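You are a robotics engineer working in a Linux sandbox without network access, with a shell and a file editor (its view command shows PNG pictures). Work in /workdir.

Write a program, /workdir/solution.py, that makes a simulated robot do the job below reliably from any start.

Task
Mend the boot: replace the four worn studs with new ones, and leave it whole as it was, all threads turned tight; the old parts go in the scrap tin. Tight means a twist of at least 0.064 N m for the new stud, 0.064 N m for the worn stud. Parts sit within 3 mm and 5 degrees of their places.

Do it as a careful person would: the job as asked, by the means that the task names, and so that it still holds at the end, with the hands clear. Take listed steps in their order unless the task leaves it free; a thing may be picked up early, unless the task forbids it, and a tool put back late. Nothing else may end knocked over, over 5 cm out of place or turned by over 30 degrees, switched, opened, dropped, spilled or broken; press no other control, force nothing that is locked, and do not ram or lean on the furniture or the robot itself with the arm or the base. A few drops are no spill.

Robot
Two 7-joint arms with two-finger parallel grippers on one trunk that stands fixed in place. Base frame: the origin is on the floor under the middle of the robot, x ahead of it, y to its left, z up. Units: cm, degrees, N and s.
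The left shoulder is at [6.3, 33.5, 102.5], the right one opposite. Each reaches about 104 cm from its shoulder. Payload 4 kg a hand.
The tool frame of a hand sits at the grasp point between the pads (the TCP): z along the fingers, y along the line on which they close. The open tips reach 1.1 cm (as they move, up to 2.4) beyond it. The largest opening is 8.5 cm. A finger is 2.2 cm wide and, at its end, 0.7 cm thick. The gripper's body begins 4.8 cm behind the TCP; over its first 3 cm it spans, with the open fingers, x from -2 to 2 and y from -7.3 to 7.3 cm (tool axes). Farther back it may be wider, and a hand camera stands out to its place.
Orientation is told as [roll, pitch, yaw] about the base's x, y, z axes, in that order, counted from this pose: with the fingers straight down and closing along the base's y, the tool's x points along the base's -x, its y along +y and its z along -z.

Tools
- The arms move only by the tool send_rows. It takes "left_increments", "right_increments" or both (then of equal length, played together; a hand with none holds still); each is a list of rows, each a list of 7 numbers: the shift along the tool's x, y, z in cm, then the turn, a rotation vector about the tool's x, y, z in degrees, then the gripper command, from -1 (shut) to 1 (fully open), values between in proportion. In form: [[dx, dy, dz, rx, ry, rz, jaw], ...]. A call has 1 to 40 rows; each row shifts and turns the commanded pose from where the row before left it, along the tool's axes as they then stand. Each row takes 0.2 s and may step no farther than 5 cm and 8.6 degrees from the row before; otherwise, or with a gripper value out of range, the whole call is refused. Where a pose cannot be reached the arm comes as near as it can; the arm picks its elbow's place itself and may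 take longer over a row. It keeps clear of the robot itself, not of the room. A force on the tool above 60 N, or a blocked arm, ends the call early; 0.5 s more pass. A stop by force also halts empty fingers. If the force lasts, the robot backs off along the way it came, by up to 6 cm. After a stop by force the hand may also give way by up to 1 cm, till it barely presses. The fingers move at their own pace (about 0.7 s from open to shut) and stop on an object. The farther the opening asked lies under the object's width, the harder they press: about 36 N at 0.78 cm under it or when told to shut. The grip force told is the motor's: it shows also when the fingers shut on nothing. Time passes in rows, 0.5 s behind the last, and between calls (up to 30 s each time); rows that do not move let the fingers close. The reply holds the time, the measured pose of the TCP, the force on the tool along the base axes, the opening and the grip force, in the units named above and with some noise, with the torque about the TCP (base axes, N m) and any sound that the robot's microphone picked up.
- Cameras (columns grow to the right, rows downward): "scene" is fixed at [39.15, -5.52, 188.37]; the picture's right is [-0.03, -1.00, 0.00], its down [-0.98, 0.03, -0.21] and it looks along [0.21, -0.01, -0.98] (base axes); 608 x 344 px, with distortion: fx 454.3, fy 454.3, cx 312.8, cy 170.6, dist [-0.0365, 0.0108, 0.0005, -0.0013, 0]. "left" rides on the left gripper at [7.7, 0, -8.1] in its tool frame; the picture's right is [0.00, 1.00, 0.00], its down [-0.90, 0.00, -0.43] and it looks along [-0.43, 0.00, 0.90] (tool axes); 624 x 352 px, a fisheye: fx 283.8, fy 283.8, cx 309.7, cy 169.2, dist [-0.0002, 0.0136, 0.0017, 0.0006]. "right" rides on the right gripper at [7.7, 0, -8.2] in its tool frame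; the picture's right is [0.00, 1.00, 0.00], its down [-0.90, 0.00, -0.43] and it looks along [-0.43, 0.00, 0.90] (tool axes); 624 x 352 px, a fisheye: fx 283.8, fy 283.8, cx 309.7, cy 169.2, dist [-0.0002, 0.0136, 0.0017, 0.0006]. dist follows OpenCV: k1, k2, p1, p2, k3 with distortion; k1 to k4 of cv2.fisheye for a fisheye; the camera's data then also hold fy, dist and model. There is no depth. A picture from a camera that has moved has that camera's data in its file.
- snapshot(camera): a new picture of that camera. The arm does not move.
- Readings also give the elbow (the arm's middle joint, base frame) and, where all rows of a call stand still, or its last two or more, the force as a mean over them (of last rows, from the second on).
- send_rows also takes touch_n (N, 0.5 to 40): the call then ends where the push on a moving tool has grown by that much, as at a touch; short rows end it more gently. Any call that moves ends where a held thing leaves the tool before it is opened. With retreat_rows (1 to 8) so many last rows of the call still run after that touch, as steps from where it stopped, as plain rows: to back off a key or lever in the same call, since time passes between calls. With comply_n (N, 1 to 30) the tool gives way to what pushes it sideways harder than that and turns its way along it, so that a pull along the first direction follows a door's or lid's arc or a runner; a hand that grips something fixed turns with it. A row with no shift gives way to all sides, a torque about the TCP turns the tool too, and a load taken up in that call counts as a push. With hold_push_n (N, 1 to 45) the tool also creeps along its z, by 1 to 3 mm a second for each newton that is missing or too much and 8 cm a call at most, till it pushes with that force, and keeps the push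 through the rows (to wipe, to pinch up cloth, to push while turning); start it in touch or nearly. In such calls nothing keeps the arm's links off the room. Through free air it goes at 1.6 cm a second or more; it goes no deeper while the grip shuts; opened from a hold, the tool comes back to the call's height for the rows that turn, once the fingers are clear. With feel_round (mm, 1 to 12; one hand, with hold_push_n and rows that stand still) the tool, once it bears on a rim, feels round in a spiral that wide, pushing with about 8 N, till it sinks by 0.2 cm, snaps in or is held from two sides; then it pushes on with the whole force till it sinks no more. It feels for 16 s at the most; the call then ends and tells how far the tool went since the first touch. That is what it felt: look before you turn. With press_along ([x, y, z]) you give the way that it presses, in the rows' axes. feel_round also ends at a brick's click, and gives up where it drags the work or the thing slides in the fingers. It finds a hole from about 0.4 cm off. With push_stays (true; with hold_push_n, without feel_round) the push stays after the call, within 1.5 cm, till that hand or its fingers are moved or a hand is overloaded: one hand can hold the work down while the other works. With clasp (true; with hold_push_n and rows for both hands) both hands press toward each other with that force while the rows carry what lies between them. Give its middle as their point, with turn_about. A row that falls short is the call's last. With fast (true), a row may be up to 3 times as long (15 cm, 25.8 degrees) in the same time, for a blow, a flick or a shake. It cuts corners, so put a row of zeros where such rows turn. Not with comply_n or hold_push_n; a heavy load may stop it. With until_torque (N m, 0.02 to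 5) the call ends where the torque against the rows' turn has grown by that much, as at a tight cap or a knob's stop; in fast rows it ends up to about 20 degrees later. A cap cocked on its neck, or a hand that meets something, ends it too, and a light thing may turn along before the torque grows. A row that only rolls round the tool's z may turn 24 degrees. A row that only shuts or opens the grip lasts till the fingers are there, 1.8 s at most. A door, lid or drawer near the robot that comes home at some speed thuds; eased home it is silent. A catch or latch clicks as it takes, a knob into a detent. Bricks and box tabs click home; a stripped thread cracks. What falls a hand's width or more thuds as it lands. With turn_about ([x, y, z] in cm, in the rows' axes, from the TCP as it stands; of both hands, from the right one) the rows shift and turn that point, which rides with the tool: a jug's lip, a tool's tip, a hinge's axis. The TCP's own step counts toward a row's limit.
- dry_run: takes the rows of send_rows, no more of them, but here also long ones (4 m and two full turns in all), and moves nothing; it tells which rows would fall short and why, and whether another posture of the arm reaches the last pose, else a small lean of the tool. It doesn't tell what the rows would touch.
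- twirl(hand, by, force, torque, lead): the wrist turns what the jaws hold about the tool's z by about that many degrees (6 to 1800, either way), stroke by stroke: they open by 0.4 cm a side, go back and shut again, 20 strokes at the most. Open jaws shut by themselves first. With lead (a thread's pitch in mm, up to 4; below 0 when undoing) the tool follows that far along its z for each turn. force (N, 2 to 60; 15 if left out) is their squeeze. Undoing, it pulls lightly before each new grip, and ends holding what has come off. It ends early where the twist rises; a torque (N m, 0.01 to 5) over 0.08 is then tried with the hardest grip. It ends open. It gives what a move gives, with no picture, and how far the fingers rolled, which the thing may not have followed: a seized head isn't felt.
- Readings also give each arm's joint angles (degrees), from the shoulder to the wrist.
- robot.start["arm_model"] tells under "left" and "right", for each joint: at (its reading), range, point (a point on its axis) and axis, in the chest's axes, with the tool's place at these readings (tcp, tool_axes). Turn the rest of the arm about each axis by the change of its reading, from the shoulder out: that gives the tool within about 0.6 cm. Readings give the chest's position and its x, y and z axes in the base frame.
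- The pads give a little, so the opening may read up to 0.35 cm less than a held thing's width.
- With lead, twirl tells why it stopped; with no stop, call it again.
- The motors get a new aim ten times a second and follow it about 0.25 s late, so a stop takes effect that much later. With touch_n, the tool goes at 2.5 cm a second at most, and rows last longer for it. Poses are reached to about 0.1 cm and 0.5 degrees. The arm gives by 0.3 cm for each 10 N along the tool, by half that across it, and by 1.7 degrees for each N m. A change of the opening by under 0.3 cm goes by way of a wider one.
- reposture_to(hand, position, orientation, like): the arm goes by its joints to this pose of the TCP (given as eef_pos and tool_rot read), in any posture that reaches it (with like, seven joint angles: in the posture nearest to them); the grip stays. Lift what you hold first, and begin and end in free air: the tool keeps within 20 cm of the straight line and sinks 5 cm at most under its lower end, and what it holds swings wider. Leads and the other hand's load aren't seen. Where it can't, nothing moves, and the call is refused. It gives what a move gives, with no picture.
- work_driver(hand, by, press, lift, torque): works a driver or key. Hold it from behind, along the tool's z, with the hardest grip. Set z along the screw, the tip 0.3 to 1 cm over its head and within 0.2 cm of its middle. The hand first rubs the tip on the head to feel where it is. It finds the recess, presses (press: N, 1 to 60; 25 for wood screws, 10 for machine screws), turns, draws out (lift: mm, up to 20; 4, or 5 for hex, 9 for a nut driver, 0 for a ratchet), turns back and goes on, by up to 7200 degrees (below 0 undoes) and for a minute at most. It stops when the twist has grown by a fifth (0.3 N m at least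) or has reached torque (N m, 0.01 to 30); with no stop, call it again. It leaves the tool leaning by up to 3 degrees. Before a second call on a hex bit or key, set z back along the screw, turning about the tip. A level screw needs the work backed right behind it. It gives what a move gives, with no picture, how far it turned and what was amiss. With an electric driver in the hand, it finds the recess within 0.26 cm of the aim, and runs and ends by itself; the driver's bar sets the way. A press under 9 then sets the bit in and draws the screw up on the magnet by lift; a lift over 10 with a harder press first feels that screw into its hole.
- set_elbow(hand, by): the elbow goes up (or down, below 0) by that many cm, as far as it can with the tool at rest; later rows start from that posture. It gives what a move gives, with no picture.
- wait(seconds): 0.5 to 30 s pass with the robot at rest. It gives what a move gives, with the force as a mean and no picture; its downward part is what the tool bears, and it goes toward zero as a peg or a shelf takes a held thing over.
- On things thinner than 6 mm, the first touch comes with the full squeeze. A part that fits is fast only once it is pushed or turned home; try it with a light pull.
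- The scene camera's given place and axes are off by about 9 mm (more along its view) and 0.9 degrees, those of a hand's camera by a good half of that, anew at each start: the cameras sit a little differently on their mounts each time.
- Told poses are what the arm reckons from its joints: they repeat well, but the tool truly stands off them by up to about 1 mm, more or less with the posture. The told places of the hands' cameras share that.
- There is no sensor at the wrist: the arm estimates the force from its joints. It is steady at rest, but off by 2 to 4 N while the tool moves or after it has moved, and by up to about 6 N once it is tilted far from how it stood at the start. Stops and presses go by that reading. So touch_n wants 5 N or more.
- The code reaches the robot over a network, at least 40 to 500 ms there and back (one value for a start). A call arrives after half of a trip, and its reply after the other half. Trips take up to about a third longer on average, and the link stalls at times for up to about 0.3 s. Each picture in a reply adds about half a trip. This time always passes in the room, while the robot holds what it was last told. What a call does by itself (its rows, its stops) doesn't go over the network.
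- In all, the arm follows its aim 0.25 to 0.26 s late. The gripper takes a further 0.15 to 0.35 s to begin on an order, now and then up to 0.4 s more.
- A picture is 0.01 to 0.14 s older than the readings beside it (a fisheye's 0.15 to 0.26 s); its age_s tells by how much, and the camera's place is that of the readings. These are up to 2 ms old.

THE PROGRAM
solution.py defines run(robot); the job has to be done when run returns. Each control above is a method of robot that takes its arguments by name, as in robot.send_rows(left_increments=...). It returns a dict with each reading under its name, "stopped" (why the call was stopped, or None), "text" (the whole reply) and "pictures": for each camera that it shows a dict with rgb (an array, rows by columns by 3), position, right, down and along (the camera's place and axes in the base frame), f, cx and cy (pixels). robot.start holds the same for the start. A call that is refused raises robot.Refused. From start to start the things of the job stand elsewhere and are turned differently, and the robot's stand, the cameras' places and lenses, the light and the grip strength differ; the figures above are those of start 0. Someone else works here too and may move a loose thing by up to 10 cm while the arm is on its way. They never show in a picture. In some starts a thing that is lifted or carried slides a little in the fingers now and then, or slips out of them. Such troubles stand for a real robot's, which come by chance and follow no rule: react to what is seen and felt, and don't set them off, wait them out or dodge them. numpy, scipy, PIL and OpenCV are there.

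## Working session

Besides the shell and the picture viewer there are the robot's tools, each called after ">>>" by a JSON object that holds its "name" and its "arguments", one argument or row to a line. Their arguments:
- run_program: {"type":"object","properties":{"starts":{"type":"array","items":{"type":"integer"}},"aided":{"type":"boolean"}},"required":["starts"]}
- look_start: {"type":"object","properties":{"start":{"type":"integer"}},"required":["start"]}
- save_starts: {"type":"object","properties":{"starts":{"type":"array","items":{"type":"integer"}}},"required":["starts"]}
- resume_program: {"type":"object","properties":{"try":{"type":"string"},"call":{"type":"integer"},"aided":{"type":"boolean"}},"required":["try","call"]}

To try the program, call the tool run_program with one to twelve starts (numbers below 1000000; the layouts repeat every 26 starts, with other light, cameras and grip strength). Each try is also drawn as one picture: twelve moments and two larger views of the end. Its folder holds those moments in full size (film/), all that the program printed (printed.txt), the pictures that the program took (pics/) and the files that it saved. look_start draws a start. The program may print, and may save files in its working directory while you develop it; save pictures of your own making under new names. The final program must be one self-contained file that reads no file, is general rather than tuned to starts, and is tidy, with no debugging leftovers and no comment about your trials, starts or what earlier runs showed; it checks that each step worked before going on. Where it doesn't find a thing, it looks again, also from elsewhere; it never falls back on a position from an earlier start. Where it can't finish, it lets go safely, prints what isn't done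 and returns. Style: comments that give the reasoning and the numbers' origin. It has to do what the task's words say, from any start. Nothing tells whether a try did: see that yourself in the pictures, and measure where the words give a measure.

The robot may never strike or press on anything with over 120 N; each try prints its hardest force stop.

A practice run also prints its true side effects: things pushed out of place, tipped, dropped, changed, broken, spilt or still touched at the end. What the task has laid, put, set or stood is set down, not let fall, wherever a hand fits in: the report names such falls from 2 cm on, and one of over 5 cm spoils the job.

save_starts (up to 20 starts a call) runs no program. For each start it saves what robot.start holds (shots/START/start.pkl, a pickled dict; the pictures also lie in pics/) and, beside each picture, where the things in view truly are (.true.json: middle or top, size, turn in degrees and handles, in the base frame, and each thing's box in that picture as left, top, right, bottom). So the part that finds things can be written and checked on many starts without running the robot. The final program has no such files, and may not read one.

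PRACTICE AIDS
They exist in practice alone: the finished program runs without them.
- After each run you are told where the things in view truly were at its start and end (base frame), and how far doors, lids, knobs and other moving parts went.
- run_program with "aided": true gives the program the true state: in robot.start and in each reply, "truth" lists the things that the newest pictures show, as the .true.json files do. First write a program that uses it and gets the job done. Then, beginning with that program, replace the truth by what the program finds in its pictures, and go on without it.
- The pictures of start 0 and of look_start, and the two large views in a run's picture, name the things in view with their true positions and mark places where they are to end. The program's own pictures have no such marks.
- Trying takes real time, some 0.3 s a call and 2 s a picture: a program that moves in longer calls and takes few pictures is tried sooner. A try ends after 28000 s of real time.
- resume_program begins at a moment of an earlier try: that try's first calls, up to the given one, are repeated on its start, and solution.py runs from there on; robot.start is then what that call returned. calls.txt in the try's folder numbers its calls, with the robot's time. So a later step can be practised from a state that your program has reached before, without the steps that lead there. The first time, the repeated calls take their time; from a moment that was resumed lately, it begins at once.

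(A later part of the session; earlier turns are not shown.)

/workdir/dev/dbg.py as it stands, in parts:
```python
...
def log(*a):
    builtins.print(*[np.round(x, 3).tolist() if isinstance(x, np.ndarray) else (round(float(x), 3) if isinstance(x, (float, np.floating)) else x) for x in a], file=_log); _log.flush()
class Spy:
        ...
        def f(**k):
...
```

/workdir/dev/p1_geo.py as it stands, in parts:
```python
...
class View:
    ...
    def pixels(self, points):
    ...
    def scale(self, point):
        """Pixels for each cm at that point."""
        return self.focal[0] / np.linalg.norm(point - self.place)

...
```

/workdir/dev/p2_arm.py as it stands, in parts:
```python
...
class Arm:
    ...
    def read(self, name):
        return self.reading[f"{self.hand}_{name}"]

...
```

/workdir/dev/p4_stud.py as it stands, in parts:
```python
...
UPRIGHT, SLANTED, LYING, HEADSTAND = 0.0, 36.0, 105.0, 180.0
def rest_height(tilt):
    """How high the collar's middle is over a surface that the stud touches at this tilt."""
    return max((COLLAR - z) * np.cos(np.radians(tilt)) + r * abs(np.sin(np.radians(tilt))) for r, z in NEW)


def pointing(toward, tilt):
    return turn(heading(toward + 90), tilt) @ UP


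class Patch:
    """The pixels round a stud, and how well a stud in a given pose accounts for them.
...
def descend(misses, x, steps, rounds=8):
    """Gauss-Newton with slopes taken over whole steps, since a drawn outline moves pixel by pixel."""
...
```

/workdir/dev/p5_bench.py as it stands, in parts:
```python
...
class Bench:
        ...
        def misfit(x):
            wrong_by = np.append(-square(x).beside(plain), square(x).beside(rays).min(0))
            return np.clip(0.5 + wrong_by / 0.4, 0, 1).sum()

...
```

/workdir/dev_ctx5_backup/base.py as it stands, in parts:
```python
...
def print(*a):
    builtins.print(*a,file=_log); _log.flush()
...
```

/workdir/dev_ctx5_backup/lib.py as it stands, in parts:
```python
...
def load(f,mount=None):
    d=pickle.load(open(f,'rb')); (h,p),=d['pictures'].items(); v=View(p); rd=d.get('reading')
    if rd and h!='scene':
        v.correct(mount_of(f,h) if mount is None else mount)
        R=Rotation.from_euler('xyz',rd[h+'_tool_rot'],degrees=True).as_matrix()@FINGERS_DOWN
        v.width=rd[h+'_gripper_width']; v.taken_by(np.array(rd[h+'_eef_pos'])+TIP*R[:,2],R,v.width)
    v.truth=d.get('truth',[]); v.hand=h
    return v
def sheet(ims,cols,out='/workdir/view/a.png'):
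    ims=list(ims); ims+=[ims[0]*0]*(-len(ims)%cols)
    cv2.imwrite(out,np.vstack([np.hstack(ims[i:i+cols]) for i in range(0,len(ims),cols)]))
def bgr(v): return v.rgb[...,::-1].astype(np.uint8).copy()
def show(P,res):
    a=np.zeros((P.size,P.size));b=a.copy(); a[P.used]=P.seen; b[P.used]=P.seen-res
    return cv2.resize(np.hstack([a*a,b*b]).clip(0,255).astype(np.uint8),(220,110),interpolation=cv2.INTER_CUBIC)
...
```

```bash
cd /workdir
cat > dev/t_seen.py <<'E'
exec(open('/workdir/dev/lib.py').read())
import re
def cases(pat):
    out=[]
    for d in sorted(glob.glob('/workdir/runs/'+pat)):
        if not os.path.exists(d+'/log.txt'): continue
        F=sorted(glob.glob(d+'/v*.pkl')); N=[int(f[-8:-4]) for f in F]
        last=0; first=None; k=0
        for l in open(d+'/log.txt'):
            if l.startswith('#'): last=int(l[1:].split()[0]); continue
            if l.startswith(('survey','rested')): first=last+(2 if l.startswith('survey') else 0); k=0
            if l.startswith('seen'):
                m=re.match(r'seen (\[.*?\]) (\S+) (\S+) (\[.*?\]) (\[.*\])',l)
                if not m: continue
                k+=1
                T=eval(m[5])
                fs=[f for f,n in zip(F,N) if first<=n<=last+1]
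                out.append(dict(d=d,n=last+1,k=k,files=fs,mid=np.array(eval(m[1])),tilt=float(m[2]),toward=float(m[3]),doubt=min(eval(m[4])),truth=T))
    return out
if __name__=='__main__':
    C=cases('01[45]_*')
    pickle.dump(C,open('/workdir/view/cases.pkl','wb'))
    from collections import Counter
    def cls(t): return 'none' if not t else 'up' if t[0][3]<15 else 'slant' if t[0][3]<60 else 'lie' if t[0][3]<150 else 'head'
    print(Counter((cls(c['truth']),c['tilt']) for c in C if c['doubt']<=.6))
    print(Counter((cls(c['truth']),c['tilt']) for c in C if c['doubt']>.6))
    for i,c in enumerate(C):
        if c['doubt']<=.6 and {'none':-1,'up':0,'slant':36,'lie':105,'head':180}[cls(c['truth'])]!=c['tilt']: print(i,c['d'][-11:],c['n'],c['k'],len(c['files']),c['mid'],c['tilt'],round(c['toward']),c['doubt'],c['truth'])
E
python3 dev/t_seen.py
```

```text
Counter({('up', 0.0): 55, ('none', 36.0): 31, ('lie', 105.0): 27, ('none', 105.0): 22, ('lie', 0.0): 10, ('slant', 36.0): 10, ('none', 0.0): 10, ('slant', 0.0): 2, ('lie', 36.0): 2, ('up', 105.0): 1})
Counter({('none', 0.0): 90, ('none', 36.0): 3, ('lie', 105.0): 1, ('lie', 36.0): 1})
8 015_start29 563 1 2 [ 64.386 -54.566  76.166] 0.0 0 0.44 [('new ', [64.1, -54.6, 75.8], 144.0, 104)]
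9 015_start29 565 2 3 [ 64.336 -54.632  76.166] 0.0 0 0.53 [('new ', [64.1, -54.6, 75.8], 144.0, 104)]
24 015_start30 531 2 3 [ 64.617 -48.377  76.055] 0.0 0 0.49 [('new ', [64.3, -48.2, 76.2], 65.0, 35)]
25 015_start30 533 3 4 [ 64.667 -48.411  76.055] 0.0 0 0.51 [('new ', [64.3, -48.2, 76.2], 65.0, 35)]
34 015_start30 792 1 2 [ 58.706 -16.408  76.002] 36.0 -118 0.58 []
36 015_start30 821 1 2 [50.105  6.358 76.055] 0.0 0 0.56 []
39 015_start30 890 1 2 [58.638  1.34  77.202] 36.0 -102 0.57 []
44 015_start30 1043 1 2 [59.269 -5.19  75.964] 105.0 98 0.55 []
47 015_start30 1223 1 2 [62.881  4.84  77.202] 36.0 4 0.43 []
48 015_start30 1227 2 3 [62.778  4.787 77.202] 36.0 1 0.49 []
49 015_start30 1262 1 2 [ 73.965 -18.64   76.055] 0.0 0 0.59 []
51 015_start30 1332 1 2 [73.755  3.315 77.115] 36.0 -82 0.5 []
52 015_start30 1336 2 3 [73.608  3.219 75.915] 36.0 -80 0.5 []
56 015_start30 1435 1 2 [69.351 -0.038 91.364] 105.0 -80 0.52 [('new ', [69.4, -0.1, 91.4], -91.0, 0)]
60 015_start30 1553 1 2 [88.827 22.472 76.055] 0.0 0 0.22 []
61 015_start30 1562 2 4 [86.828 21.901 75.915] 36.0 2 0.4 []
62 015_start30 1564 3 5 [86.561 22.1   75.877] 105.0 1 0.54 []
63 015_start30 1566 4 6 [88.599 22.191 75.915] 36.0 -174 0.48 []
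64 015_start30 1568 5 7 [88.57  22.214 75.915] 36.0 -176 0.56 []
66 015_start30 1625 1 2 [90.212 27.055 75.877] 105.0 173 0.48 []
67 015_start30 1627 2 3 [90.347 27.098 75.877] 105.0 169 0.51 []
68 015_start30 1661 1 2 [ 66.98  -23.044  91.402] 36.0 11 0.44 [('new ', [65.0, -22.2, 90.7], -2.0, 109)]
71 015_start30 1690 1 2 [86.963 22.465 75.964] 105.0 -6 0.38 []
72 015_start30 1699 2 4 [85.926 22.139 75.968] 0.0 0 0.57 []
73 015_start30 1708 3 6 [87.853 22.7   76.055] 0.0 0 0.26 []
74 015_start30 1717 4 8 [86.024 22.118 75.915] 36.0 -5 0.28 []
75 015_start30 1719 5 9 [86.216 22.194 75.877] 105.0 -3 0.48 []
76 015_start30 1721 6 10 [87.956 22.146 75.915] 36.0 -174 0.54 []
78 015_start30 1770 1 2 [ 58.871 -16.412  76.002] 36.0 -117 0.57 []
79 015_start30 1779 2 4 [ 59.018 -17.887  75.877] 105.0 99 0.56 []
82 015_start30 1870 1 2 [49.642  6.517 76.055] 0.0 0 0.58 []
84 015_start30 1897 1 2 [58.645  1.407 77.202] 36.0 -103 0.55 []
87 015_start30 2000 1 2 [59.241 -4.956 75.964] 105.0 96 0.53 []
90 015_start30 2178 1 2 [ 74.291 -19.693  77.202] 36.0 96 0.5 []
91 015_start30 2180 2 3 [ 73.976 -19.609  76.002] 36.0 85 0.5 []
93 015_start30 2231 1 2 [90.16  26.488 75.915] 36.0 174 0.48 []
96 015_start30 2282 1 2 [ 73.605 -20.971  76.055] 0.0 0 0.58 []
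97 015_start30 2310 1 2 [73.809  3.281 77.115] 36.0 -79 0.5 []
98 015_start30 2312 2 3 [73.553  3.196 75.915] 36.0 -72 0.51 []
135 015_start54 600 2 3 [ 64.552 -37.737  76.227] 0.0 0 0.48 [('new ', [64.5, -37.7, 75.8], 27.0, 104)]
136 015_start54 602 3 4 [ 64.49  -37.836  76.227] 0.0 0 0.48 [('new ', [64.5, -37.7, 75.8], 27.0, 104)]
138 015_start54 719 1 2 [ 78.232 -51.804  76.136] 105.0 -99 0.43 []
139 015_start54 721 2 3 [ 78.783 -51.582  76.136] 105.0 -104 0.46 []
142 015_start54 766 1 2 [ 62.877 -40.35   76.227] 0.0 0 0.16 [('new ', [63.0, -40.6, 75.8], -18.0, 104)]
143 015_start54 768 2 3 [ 62.88  -40.357  76.227] 0.0 0 0.4 [('new ', [63.0, -40.6, 75.8], -18.0, 104)]
145 015_start54 874 1 2 [ 59.831 -18.195  76.227] 0.0 0 0.32 [('new ', [60.3, -18.4, 75.8], -121.0, 104)]
146 015_start54 878 2 3 [ 60.    -18.166  76.227] 0.0 0 0.33 [('new ', [60.3, -18.4, 75.8], -121.0, 104)]
158 015_start63 694 1 2 [61.471 42.585 75.893] 105.0 11 0.55 []
165 015_start63 914 1 2 [59.209 42.795 75.893] 105.0 173 0.54 []
167 015_start63 941 1 2 [74.252 42.133 75.931] 36.0 -173 0.55 []
170 015_start63 1011 1 2 [59.402 -3.001 75.931] 36.0 2 0.57 []
172 015_start63 1061 1 2 [ 54.269 -17.681  75.931] 36.0 -84 0.48 []
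173 015_start63 1087 1 2 [69.364  0.395 76.044] 36.0 93 0.52 []
175 015_start63 1138 1 2 [54.017  7.471 75.893] 105.0 104 0.56 []
176 015_start63 1182 1 2 [70.349 15.793 77.131] 36.0 -85 0.55 []
180 015_start63 1333 1 2 [53.866 18.993 75.931] 36.0 119 0.52 []
189 015_start63 1629 1 2 [ 79.139 -11.487  75.893] 105.0 -90 0.22 []
191 015_start63 1696 1 2 [82.773 18.233 75.931] 36.0 139 0.45 []
193 015_start63 1724 1 2 [61.397 42.802 75.893] 105.0 8 0.49 []
195 015_start63 1753 1 2 [59.457 24.692 77.093] 105.0 -179 0.53 []
196 015_start63 1778 1 2 [80.369 41.993 75.931] 36.0 -177 0.6 []
198 015_start63 1828 1 2 [58.571 42.79  75.893] 105.0 -2 0.56 []
206 015_start63 2005 1 2 [53.911  3.015 75.893] 105.0 -103 0.54 []
207 015_start63 2007 2 3 [53.874  2.17  75.893] 105.0 102 0.56 []
209 015_start63 2091 1 2 [58.132 -4.099 77.131] 36.0 -56 0.49 []
214 015_start63 2221 1 2 [74.155 42.159 75.931] 36.0 -177 0.56 []
217 015_start63 2290 1 2 [53.979 14.503 75.931] 36.0 105 0.48 []
218 015_start63 2301 2 4 [52.169 16.099 77.298] 0.0 0 0.56 []
219 015_start63 2310 3 6 [54.073 14.925 75.893] 105.0 97 0.52 []
224 015_start63 2437 1 2 [53.883  7.32  75.893] 105.0 101 0.55 []
229 015_start63 2597 1 2 [ 54.297 -17.512  75.931] 36.0 -85 0.46 []
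231 015_start63 2681 1 2 [54.079 14.237 75.893] 105.0 101 0.53 []
234 015_start63 2758 1 2 [54.04  19.038 75.931] 36.0 109 0.51 []
239 015_start63 2883 1 2 [68.231 24.073 75.985] 0.0 0 0.57 []
240 015_start63 2885 2 3 [68.203 24.015 75.985] 0.0 0 0.56 []
250 015_start88 338 1 2 [49.828 -5.326 75.935] 36.0 -43 0.26 [('new ', [49.7, -5.0, 75.8], -150.0, 104)]
253 015_start88 392 1 2 [49.65  19.681 75.989] 0.0 0 0.32 [('new ', [49.8, 19.8, 75.8], 4.0, 104)]
254 015_start88 396 2 3 [49.7   19.64  75.989] 0.0 0 0.48 [('new ', [49.8, 19.8, 75.8], 4.0, 104)]
```

```bash
cd /workdir && cat > dev/t_crop.py <<'E'
exec(open('/workdir/dev/lib.py').read())
C=pickle.load(open('/workdir/view/cases.pkl','rb'))
ims=[]
for i in map(int,sys.argv[1:]):
    c=C[i]; p=np.array(c['truth'][0][1]) if c['truth'] else c['mid']
    row=[]
    for f in c['files'][:3]:
        v=load(f); u=np.round(v.pixels(p)).astype(int); h=int(2.6*v.scale(p))
        im=cv2.getRectSubPix(bgr(v),(2*h,2*h),(float(u[0]),float(u[1])))
        im=cv2.resize(im,(200,200),interpolation=cv2.INTER_CUBIC)
        cv2.putText(im,f"{i} {c['tilt']:.0f}/{c['truth'][0][3] if c['truth'] else '-'}",(2,12),0,.45,(0,255,255),1)
        row.append(im)
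    ims+=row+[row[0]*0]*(3-len(row))
sheet(ims,6)
E
python3 dev/t_crop.py 9 25 135 143 146 250 254 68 0 1
```

```text
(no output)
```

View /workdir/view/a.png

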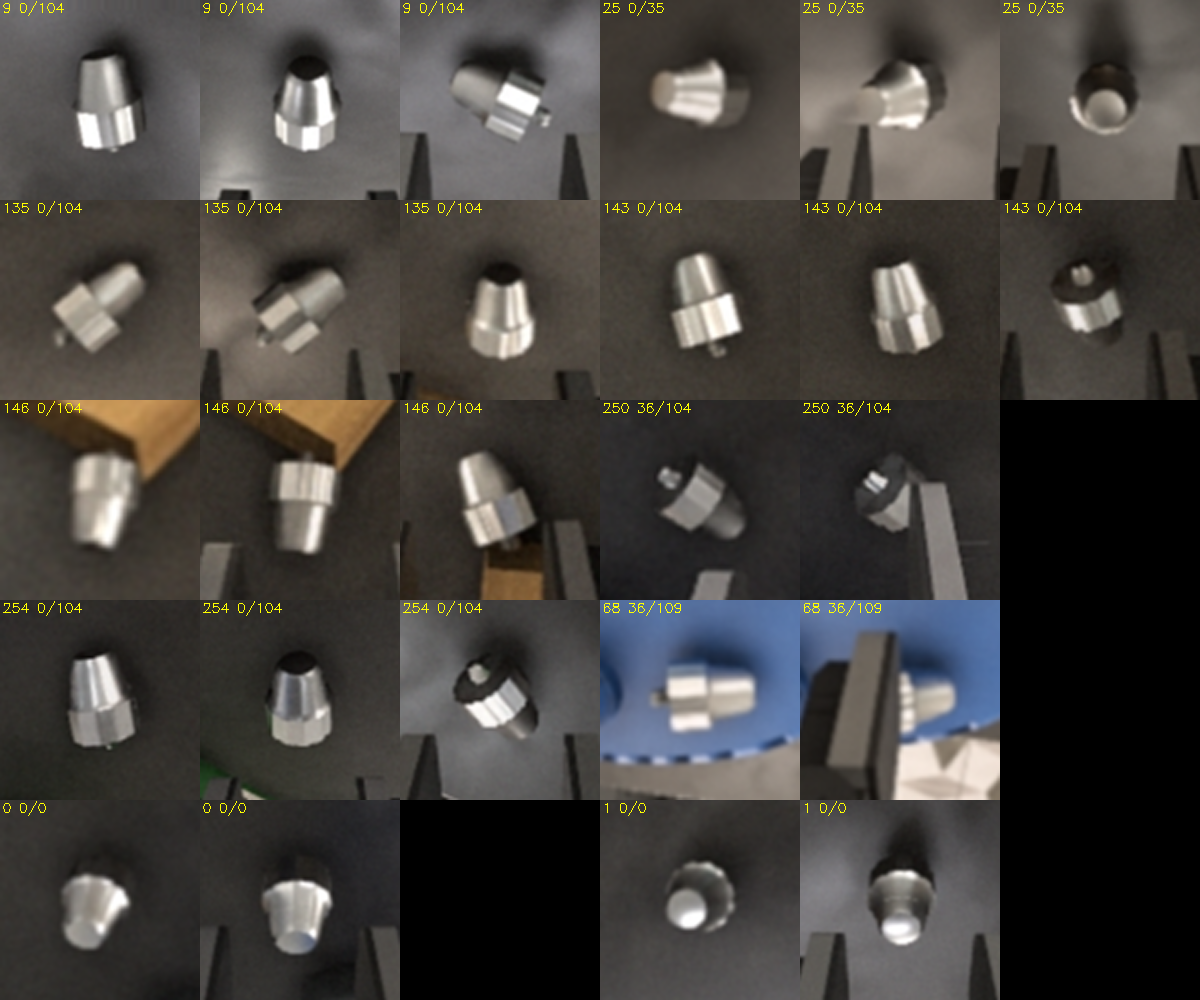

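```bash
cd /workdir && for d in runs/015_*; do grep -v '^#' $d/log.txt | awk -v d=$d '/^pick/{p=$0} /^rested/{r=1;next} r&&/^seen/{n=split($0,a,","); print substr(d,10), p, "->", a[n]; r=0}' ; done | cut -c1-150; nproc; free -g | head -2
```

```text
start29 pick right [10.744, 7.863] 15.0 0 0.45 0.0 False 1.019 ->  0)]
start29 pick right [2.098, 10.897] -6.0 -8 0.45 0.0 False -0.103 ->  0)]
start29 pick right [46.214, -4.625] 105.0 0 0.45 105.0 False 2.0 ->  104)]
start29 pick right [38.438, -2.465] -69.0 0 0.299 -36.0 False 1.038 ->  35)]
start29 pick right [39.07, -3.121] -18.0 0 0.45 0.0 False 2.0 ->  0)]
start30 pick right [-3.257, -10.398] 57.0 0 0.106 36.0 False 0.337 ->  35)]
start30 pick right [33.015, -2.722] -18.0 0 0.45 0.0 False 2.0 ->  35)]
start32 pick right [9.955, -6.973] -72.0 0 0.345 -36.0 False 0.954 ->  35)]
start32 pick right [32.901, -2.753] -18.0 0 0.45 0.0 False 2.0 ->  0)]
start54 pick right [9.491, -7.975] 18.0 0 0.45 0.0 False 0.997 ->  0)]
start54 pick right [12.184, 5.227] -18.0 0 0.45 0.0 False 0.424 ->  0)]
start54 pick right [31.712, -2.381] -69.0 0 0.299 -36.0 False 2.0 ->  104)]
start54 pick right [12.325, -6.674] -9.0 0 0.45 0.0 False 0.219 ->  104)]
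start54 pick right [32.333, -2.874] -69.0 0 0.299 -36.0 False 2.0 ->  35)]
start54 pick right [33.082, -2.996] -18.0 0 0.45 0.0 False 2.0 ->  0)]
start75 pick left [-2.021, 9.594] 18.0 16 0.098 0.0 False -0.249 ->  0)]
start88 pick left [11.629, -4.36] 15.0 -12 0.29 0.0 False 0.395 ->  104)]
start88 pick left [4.444, -12.065] 126.0 0 0.45 105.0 False 0.524 ->  104)]
start88 pick left [-3.82, 0.455] 105.0 0 0.45 105.0 False 2.0 ->  107)]
start88 pick left [-21.105, -11.834] -69.0 0 0.299 -36.0 False 2.0 ->  35)]
start88 pick left [-20.931, -12.011] -18.0 0 0.45 0.0 False 1.597 ->  0)]
start88 pick right [9.303, 6.872] 27.0 0 0.45 0.0 False 1.307 ->  0)]
2
               total        used        free      shared  buff/cache   available
Mem:               3           0           3           0           0           3
```

```bash
cd /workdir && cat > dev/t_cost.py <<'E'
exec(open('/workdir/dev/lib.py').read())
C=pickle.load(open('/workdir/view/cases.pkl','rb'))
ims=[]
for i in map(int,sys.argv[1:]):
    c=C[i]; p=np.array(c['truth'][0][1]); V=[load(f) for f in c['files'][:3]]
    level=c['mid'][2]-rest_height(c['tilt'])
    P=[Patch(v,p) for v in V]
    def pose(x): return np.array([x[0],x[1],level+rest_height(x[3])]),pointing(x[2],x[3])
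    def misses(x): return np.concatenate([q.misfit(*pose(x)) for q in P])
    tot=sum(q.plain@q.plain for q in P); res=[]
    for tilt in (0,36,105):
        best=None
        for h in range(0,360,45 if tilt else 360):
            x0=np.array([*(p-.25*pointing(h,tilt))[:2]])
            x,cost=descend(lambda x:misses([*x[:3],tilt]),[*x0,h],[.08,.08,6]) if tilt else descend(lambda x:misses([*x,0,0]),x0,[.08,.08])
            if best is None or cost<best[0]: best=cost,[*x[:2],x[2] if tilt else 0,tilt]
        res.append(best)
    print(i,c['truth'][0][3],[(round(b[0]/tot,2),round(b[1][2])) for b in res])
    for b in (res[0],res[1] if c['truth'][0][3]<60 else res[2]):
        row=[show(q,q.misfit(*pose(b[1]))) for q in P]; ims+=row+[row[0]*0]*(3-len(row))
sheet(ims,6)
E
time python3 dev/t_cost.py 9 25 135 142 143 146 250 253 254
```

```text
9 104 [(np.float64(0.41), 0), (np.float64(0.37), 237), (np.float64(0.21), 48)]
25 35 [(np.float64(0.37), 0), (np.float64(0.25), 52), (np.float64(0.33), 179)]
135 104 [(np.float64(0.29), 0), (np.float64(0.28), 135), (np.float64(0.14), 303)]
142 104 [(np.float64(0.25), 0), (np.float64(0.2), 98), (np.float64(0.08), 255)]
143 104 [(np.float64(0.3), 0), (np.float64(0.24), 121), (np.float64(0.11), 258)]
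146 104 [(np.float64(0.3), 0), (np.float64(0.23), 277), (np.float64(0.15), 120)]
250 104 [(np.float64(0.38), 0), (np.float64(0.28), 175), (np.float64(0.23), 93)]
253 104 [(np.float64(0.25), 0), (np.float64(0.23), 95), (np.float64(0.09), 244)]
254 104 [(np.float64(0.32), 0), (np.float64(0.3), 107), (np.float64(0.14), 244)]
real	2m13.260s
user	2m48.755s
sys	0m6.540s
```

```bash
cd /workdir && grep -h '^held' runs/015_*/log.txt | cut -c1-120; grep -n -B14 -A3 'shut on nothing \[(' runs/015_start63/log.txt | cut -c1-260
```

```text
held [-0.39, 0.023] 0.087 [-0.233, 0.022, 6.825] 0.063 true [-0.22, 0.04, 0.01, 2] 1.76
held [-0.089, 0.202] 0.161 [0.039, 0.191, 5.772] 0.14 true [0.03, 0.06, 0.12, 4] 1.68
held [-0.298, -0.06] 0.182 [-0.153, -0.058, 6.157] 0.163 true [-0.14, 0.01, 0.07, 4] 1.72
held [-0.354, 0.024] 0.24 [-0.263, 0.023, 3.867] 0.23 true [-0.25, 0.01, 0.11, 2] 1.72
held [-0.265, -0.061] 0.205 [-0.094, -0.063, 7.623] 0.178 true [-0.18, -0.06, 0.0, 3] 1.76
held [-0.265, -0.131] 0.204 [-0.102, -0.133, 8.098] 0.172 true [-0.19, -0.04, -0.05, 5] 1.73
held [-0.272, -0.121] 0.306 [-0.376, -0.118, -4.361] 0.289 true [-0.28, 0.03, 0.11, 21] 1.76
held [-0.367, -0.07] 0.201 [-0.204, -0.063, 8.509] 0.174 true [-0.21, 0.02, -0.09, 3] 1.76
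held [0.157, 0.043] 0.115 [0.368, 0.037, 10.908] 0.074 true [-0.03, -0.06, 0.04, 2] 1.72
held [0.121, -0.025] 0.126 [0.311, -0.028, 9.83] 0.085 true [-0.03, -0.05, 0.06, 2] 1.72
held [0.15, -0.051] 0.113 [0.365, -0.057, 10.689] 0.066 true [0.0, -0.02, 0.04, 1] 1.76
held [0.106, 0.058] 0.13 [0.353, 0.056, 12.26] 0.087 true [0.01, 0.04, 0.03, 3] 1.72
held [0.167, 0.045] 0.242 [0.367, 0.058, 9.577] 0.211 true [0.02, 0.12, 0.0, 1] 1.73
held [0.117, 0.026] 0.176 [0.317, 0.045, 10.403] 0.147 true [0.01, 0.01, -0.0, 2] 1.67
held [0.224, -0.052] 0.149 [0.378, -0.048, 7.999] 0.122 true [-0.0, 0.06, 0.07, 1] 1.73
held [0.19, -0.028] 0.281 [0.424, -0.012, 11.838] 0.252 true [-0.02, 0.08, 0.05, 2] 1.77
held [-0.14, -0.125] 0.138 [0.055, -0.116, 9.629] 0.091 true [-0.05, -0.05, -0.08, 0] 1.72
held [-0.077, -0.134] 0.251 [0.151, -0.136, 11.209] 0.212 true [-0.08, -0.09, 0.09, 1] 1.76
held [-0.113, -0.138] 0.133 [0.055, -0.136, 8.205] 0.098 true [-0.09, -0.08, 0.03, 1] 1.72
held [-0.254, -0.197] 0.199 [-0.103, -0.197, 7.929] 0.165 true [-0.18, -0.06, -0.06, 3] 1.72
held [-0.194, -0.043] 0.133 [0.033, -0.063, 11.004] 0.087 true [-0.11, -0.04, 0.06, 5] 1.72
held [-0.095, 0.013] 0.147 [0.134, 0.027, 11.152] 0.102 true [0.0, -0.02, -0.05, 2] 1.72
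held [-0.266, 0.132] 0.168 [-0.105, 0.125, 7.351] 0.141 true [-0.07, 0.08, -0.11, 1] 1.76
held [-0.104, 0.131] 0.173 [0.1, 0.129, 9.819] 0.138 true [0.03, 0.0, -0.03, 1] 1.76
held [-0.242, -0.055] 0.107 [-0.116, -0.059, 6.675] 0.079 true [-0.07, -0.01, -0.13, 1] 1.72
held [-0.219, -0.046] 0.186 [-0.064, -0.048, 7.407] 0.161 true [-0.14, 0.01, 0.02, 5] 1.72
held [-0.124, -0.019] 0.109 [0.066, -0.022, 8.671] 0.076 true [-0.02, -0.03, -0.08, 0] 1.72
held [-0.312, -0.155] 0.187 [-0.164, -0.158, 7.465] 0.164 true [-0.13, -0.06, -0.11, 5] 1.72
held [0.193, -0.145] 0.128 [0.39, -0.142, 9.973] 0.085 true [0.02, -0.05, 0.1, 2] 1.76
held [0.087, -0.057] 0.25 [0.19, -0.056, 5.922] 0.232 true [-0.06, 0.11, 0.14, 2] 1.72
held [0.224, -0.097] 0.327 [0.498, -0.077, 13.493] 0.283 true [-0.05, -0.02, 0.22, 0] 1.76
held [0.365, 0.106] 0.432 [0.365, 0.106, 0.0] 0.432 true [-0.09, 0.01, 0.74, 96] 1.68
held [0.186, -0.154] 0.286 [0.42, -0.143, 10.589] 0.242 true [0.02, -0.01, 0.13, 4] 1.76
held [-0.305, -0.019] 0.206 [-0.175, -0.037, 5.714] 0.189 true [-0.17, -0.02, -0.09, 2] 1.71
held [-0.228, 0.094] 0.252 [-0.173, 0.094, 2.756] 0.24 true [-0.08, 0.02, 0.01, 2] 1.76
held [-0.237, 0.098] 0.199 [-0.044, 0.087, 8.934] 0.181 true [-0.16, 0.04, 0.05, 1] 1.76
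held [-0.024, 0.112] 0.111 [0.136, 0.103, 7.675] 0.089 true [-0.08, -0.01, 0.12, 1] 1.73
held [-0.081, -0.091] 0.102 [0.04, -0.094, 6.046] 0.079 true [-0.02, -0.01, -0.01, 3] 1.73
held [-0.137, -0.007] 0.177 [-0.039, -0.02, 5.236] 0.168 true [-0.12, -0.01, -0.04, 2] 1.73
held [-0.081, 0.032] 0.202 [0.013, 0.03, 4.829] 0.185 true [-0.14, -0.06, 0.0, 4] 1.73
held [0.154, 0.154] 0.402 [0.204, 0.151, 2.518] 0.397 true [0.23, 0.05, 0.4, 105] 1.76
held [-0.093, 0.071] 0.156 [0.079, 0.044, 8.515] 0.139 true [-0.08, -0.04, -0.09, 2] 1.76
held [-0.012, -0.24] 0.345 [0.178, -0.241, 10.319] 0.314 true [-0.13, -0.06, -0.03, 8] 1.72
held [0.074, -0.216] 0.093 [0.244, -0.214, 8.861] 0.053 true [-0.05, -0.09, -0.07, 2] 1.76
held [0.077, -0.181] 0.21 [0.23, -0.173, 7.831] 0.181 true [-0.02, -0.04, 0.01, 2] 1.76
446-#487 1133.7 send_ r 1  [64.15, 7.32, 94.14] [-0.4, 12.0, 159.1] F [0.0, 0.3, -1.1] Tz -0.11 w 2.69 0.0 [43, 58, 17, 32, -4, 83, -55] 
447-#488 1137.5 send_ r 16  [64.69, 6.35, 93.57] [0.1, 11.7, -91.0] F [-1.0, 1.2, 0.2] Tz 0.18 w 2.69 0.2 [26, 59, -12, 32, 1, 82, 56] 
448-#489 1138.8 send_ r 1  [64.74, 6.33, 93.73] [0.3, 11.7, -91.1] F [-1.3, -0.1, -0.9] Tz -0.12 w 1.68 23.7 [26, 58, -12, 32, 1, 82, 56] 
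449-#490 1143.2 send_ r 16  [64.15, 7.4, 94.16] [-0.3, 12.0, 159.2] F [-1.9, 2.2, 4.6] Tz 0.09 w 1.37 9.1 [43, 58, 16, 32, -3, 83, -56] 
450-#491 1145.1 send_ r 1  [64.19, 7.44, 94.12] [-0.3, 12.0, 159.1] F [-2.4, -0.2, -0.8] Tz 0.08 w 2.69 0.1 [43, 58, 16, 32, -3, 83, -56] 
451-turned 2420 [('new ', [64.9, 7.1, 91.5], 177.0, 0)] [([62.1, 9.5, 85.9], -91.0, 0)]
452-#493 1148.2 send_ r 11  [64.47, 6.57, 93.7] [0.1, 11.9, -129.3] F [0.8, -0.8, -2.1] Tz 0.22 w 2.69 0.0 [30, 52, -4, 45, 0, 70, 17] 
453-#494 1149.8 send_ r 5  [64.66, 6.35, 93.62] [0.0, 12.1, -106.1] F [-0.5, 1.8, -0.7] Tz 0.0 w 2.69 0.1 [26, 55, -10, 39, 0, 76, 41] 
454-#495 1151.0 send_ r 3  [64.76, 6.42, 93.62] [0.0, 12.1, -106.1] F [-0.5, 1.7, 0.1] Tz -0.06 w 2.69 0.1 [26, 55, -10, 39, 1, 76, 41] 
455-#496 1152.4 send_ r 1  [64.75, 6.43, 93.63] [0.0, 12.1, -105.9] F [-1.0, 0.3, 0.0] Tz 0.0 w 1.68 23.9 [26, 55, -10, 39, 0, 76, 41] 
456-#497 1155.0 send_ r 10  [64.28, 6.95, 93.99] [-0.3, 12.0, -165.9] F [-1.8, -0.7, 3.2] Tz 0.12 w 1.48 15.3 [38, 52, 6, 44, -1, 71, -20] 
457-#498 1156.7 send_ r 1  [64.26, 6.95, 93.99] [-0.3, 12.0, -166.0] F [-0.1, 0.6, -1.0] Tz -0.06 w 2.77 0.0 [38, 52, 6, 44, -1, 71, -20] 
458-slipped [('new ', [64.9, 7.2, 91.5], 177.0, 0)] [([62.1, 9.5, 85.9], -91.0, 0)]
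459-#500 1180.2 twirl r  {'by': 40, 'force': 15, 'torque': 0.13, 'lead': 0.8} [64.11, 6.87, 95.06] [-5.4, 10.0, 167.0] F [1.2, 0.5, -0.1] Tz 0.1 w 0.0 32.3 [39, 52, 11, 42, -5, 74, -45] ['fingers rolled: 21.0', 'strokes: 2', 'stopped: the grip shut on nothing'
460:twirled 40  rolled: 21.0 strokes: 2 stopped: the grip shut on nothing [('new ', [64.9, 7.0, 91.4], 177.0, 0)] [([62.1, 9.4, 85.9], -91.0, 0)]
461-#502 1183.7 send_ r 13  [64.8, 6.47, 93.52] [0.0, 12.0, -105.9] F [-2.0, 1.9, 0.6] Tz 0.05 w 2.69 0.0 [27, 56, -10, 38, 0, 76, 41] 
462-#503 1184.9 send_ r 3  [64.8, 6.47, 93.51] [0.0, 12.0, -106.0] F [-1.4, 1.4, 0.8] Tz 0.04 w 2.69 0.0 [27, 56, -10, 38, 0, 76, 41] 
463-#504 1186.1 send_ r 3  [64.77, 6.47, 93.62] [0.0, 12.0, -106.0] F [0.3, 2.0, -0.7] Tz 0.0 w 2.69 0.1 [27, 56, -10, 38, 0, 76, 41] 
464-#505 1188.1 send_ r 1  [64.76, 6.48, 93.62] [0.0, 12.0, -105.9] F [-0.2, 1.9, -1.6] Tz -0.02 w 1.71 25.1 [27, 56, -10, 38, 0, 76, 41] 
465-#506 1190.7 send_ r 10  [64.33, 6.87, 93.98] [-0.3, 12.3, -165.9] F [-1.0, 0.1, 3.0] Tz 0.2 w 1.48 16.6 [38, 52, 6, 45, -1, 71, -20] 
466-#507 1192.3 send_ r 1  [64.32, 6.86, 93.98] [-0.2, 12.1, -165.9] F [1.1, 1.3, -1.2] Tz 0.0 w 2.69 0.1 [38, 52, 6, 45, -1, 71, -20] 
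467-slipped [('new ', [65.0, 7.1, 91.5], 177.0, 0)] [([62.1, 9.4, 85.9], -91.0, 0)]
468-#509 1216.3 twirl r  {'by': 40, 'force': 15, 'torque': 0.13, 'lead': 0.8} [64.04, 6.86, 95.01] [-1.3, 12.2, -173.5] F [-0.5, 1.1, 0.5] Tz -0.09 w 0.0 31.6 [39, 51, 8, 44, -1, 72, -28] ['fingers rolled: 27.0', 'strokes: 2', 'stopped: the grip shut on nothin
469:twirled 40  rolled: 27.0 strokes: 2 stopped: the grip shut on nothing [('new ', [64.9, 7.0, 91.4], 177.0, 0)] [([62.1, 9.4, 85.9], -91.0, 0)]
470-#511 1219.3 send_ r 11  [64.82, 6.45, 93.59] [0.1, 11.9, -106.0] F [-0.6, 0.5, -1.9] Tz 0.05 w 2.69 0.0 [27, 56, -10, 38, 1, 76, 41] 
471-#512 1220.5 send_ r 3  [64.75, 6.41, 93.62] [0.1, 11.9, -106.0] F [-0.5, 0.7, -2.8] Tz -0.06 w 2.69 0.0 [27, 55, -10, 39, 1, 76, 41] 
472-#513 1221.8 send_ r 3  [64.75, 6.41, 93.6] [0.1, 11.9, -106.0] F [0.5, 0.9, -3.2] Tz -0.03 w 2.69 0.1 [27, 55, -10, 39, 1, 76, 41] 
```

```bash
cd /workdir && cat dev/t_sur2.py; cat dev/t_plan.py
```

```text
exec(open('/workdir/dev/lib.py').read())
for d in sorted(glob.glob('runs/014_*')):
  for seats,F in surveys(d)[:2]:
    B=Bench(seats); V=[load(f) for f in F]
    T={(x['name'],tuple(x['centre'])):x for v in V for x in v.truth if 'centre' in x}
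    x=[x for (n,p),x in T.items() if n=='stud block'][0]
    s=''
    for v in V:
        so=B.square_in([v],is_wood,BLOCK,BLOCK_TOP)
        if so: s+=f" {(so.middle-x['centre'])[:2].round(1)}{(bearing(so.axes[:,0])-x['yaw']+45)%90-45:.0f}"
    t=time.time(); so=B.square_in(V,is_wood,BLOCK,BLOCK_TOP); s+=f" {time.time()-t:.1f}s"; ti=B.square_in(V,is_green,TIN,TIN_RIM); y=[x for (n,p),x in T.items() if n=="scrap tin"][0]; s+=" tin "+(str((ti.middle-y.get("centre",y.get("top")))[:2].round(1))+str(round((ti.yaw-y["yaw"]+45)%90-45)) if ti else "none")
    print(d[-2:],(so.middle-x['centre'])[:2].round(2),f"{(bearing(so.axes[:,0])-x['yaw']+45)%90-45:.0f}",'|',s)
exec(open('/workdir/dev/lib.py').read())
exec(open('/workdir/dev/t_sur.py').read().split('ims=[]')[0].split('\n',1)[1])
class R: pass
def scenes(pats):
  for d in sorted(sum((glob.glob('runs/'+p) for p in pats),[])):
    if '013_' in d:
        F=sorted(glob.glob(d+'/v*.pkl'))[-6:]
        if len(F)<6: continue
        B=bench_of(d)
    else:
        seats,F=surveys(d)[0]; B=Bench(seats)
    V=[load(f) for f in F]; B.survey(V); r=R(); r.start=pickle.load(open(d+'/start.pkl','rb'))
    T={(x['name'],tuple(x['centre'])):x for v in V for x in v.truth if 'centre' in x}
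    x=[x for (n,p),x in T.items() if n=='scrap tin'][0]; B.tin=Solid([*x['centre'][:2],B.level],B.level,B.level+2.8,0,[6,6],x['yaw'])
    arms=[Arm(r,h) for h in ('right','left')]
    for a in arms: a.seats=B.seats
    yield d,B,T,arms
if __name__=='__main__':
  for d,B,T,arms in scenes(sys.argv[1:]):
    S={a:[strokes_at(a,s) for s in B.seats] for a in arms}
    s=f"{int(d.split('start')[1])%26:2d} {[''.join('-' if s is None else str(s.lean//3) for s in S[a]) for a in arms]} {[round(np.linalg.norm(flat(B.origin-a.shoulder))) for a in arms]} ^{[round(float(t[0]),1) for t in B.things if t[2][2]>B.level+2]}"
    taker=min((a for a in arms if any(S[a])),key=lambda a:sum(30 if s is None else s.lean for s in S[a])); w=max(s.lean for s in S[taker] if s)
    for n,q in T:
        if n=='new stud' and q[2]<80:
            t=time.time(); st=Stud(q,B.level)
            for a in sorted(arms,key=lambda a:a is not taker):
                p=plan_pick(a,B,st,(w,) if a is taker else ())
                if p: break
            if p and p[1].ready and clearance(p[0],B.obstacles(st))>.5: continue
            s+=f" ({B.uv(st.middle)[0]:.0f},{B.uv(st.middle)[1]:.0f})"+(f"{a.hand[0]}{-p[1].tilt:.0f},{p[1].sideways:.0f}/{clearance(p[0],B.obstacles(st)):.1f}#{len(p[0])}" if p else 'NONE')
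            if p and not p[1].ready:
                q=plan_rest(a,taker,B,p[1],st.middle); s+='>'+(str(B.uv(q[1].middle).round().astype(int)) if q else 'NONE')
            s+=f' {time.time()-t:.0f}s'
    print(s,flush=True)
```

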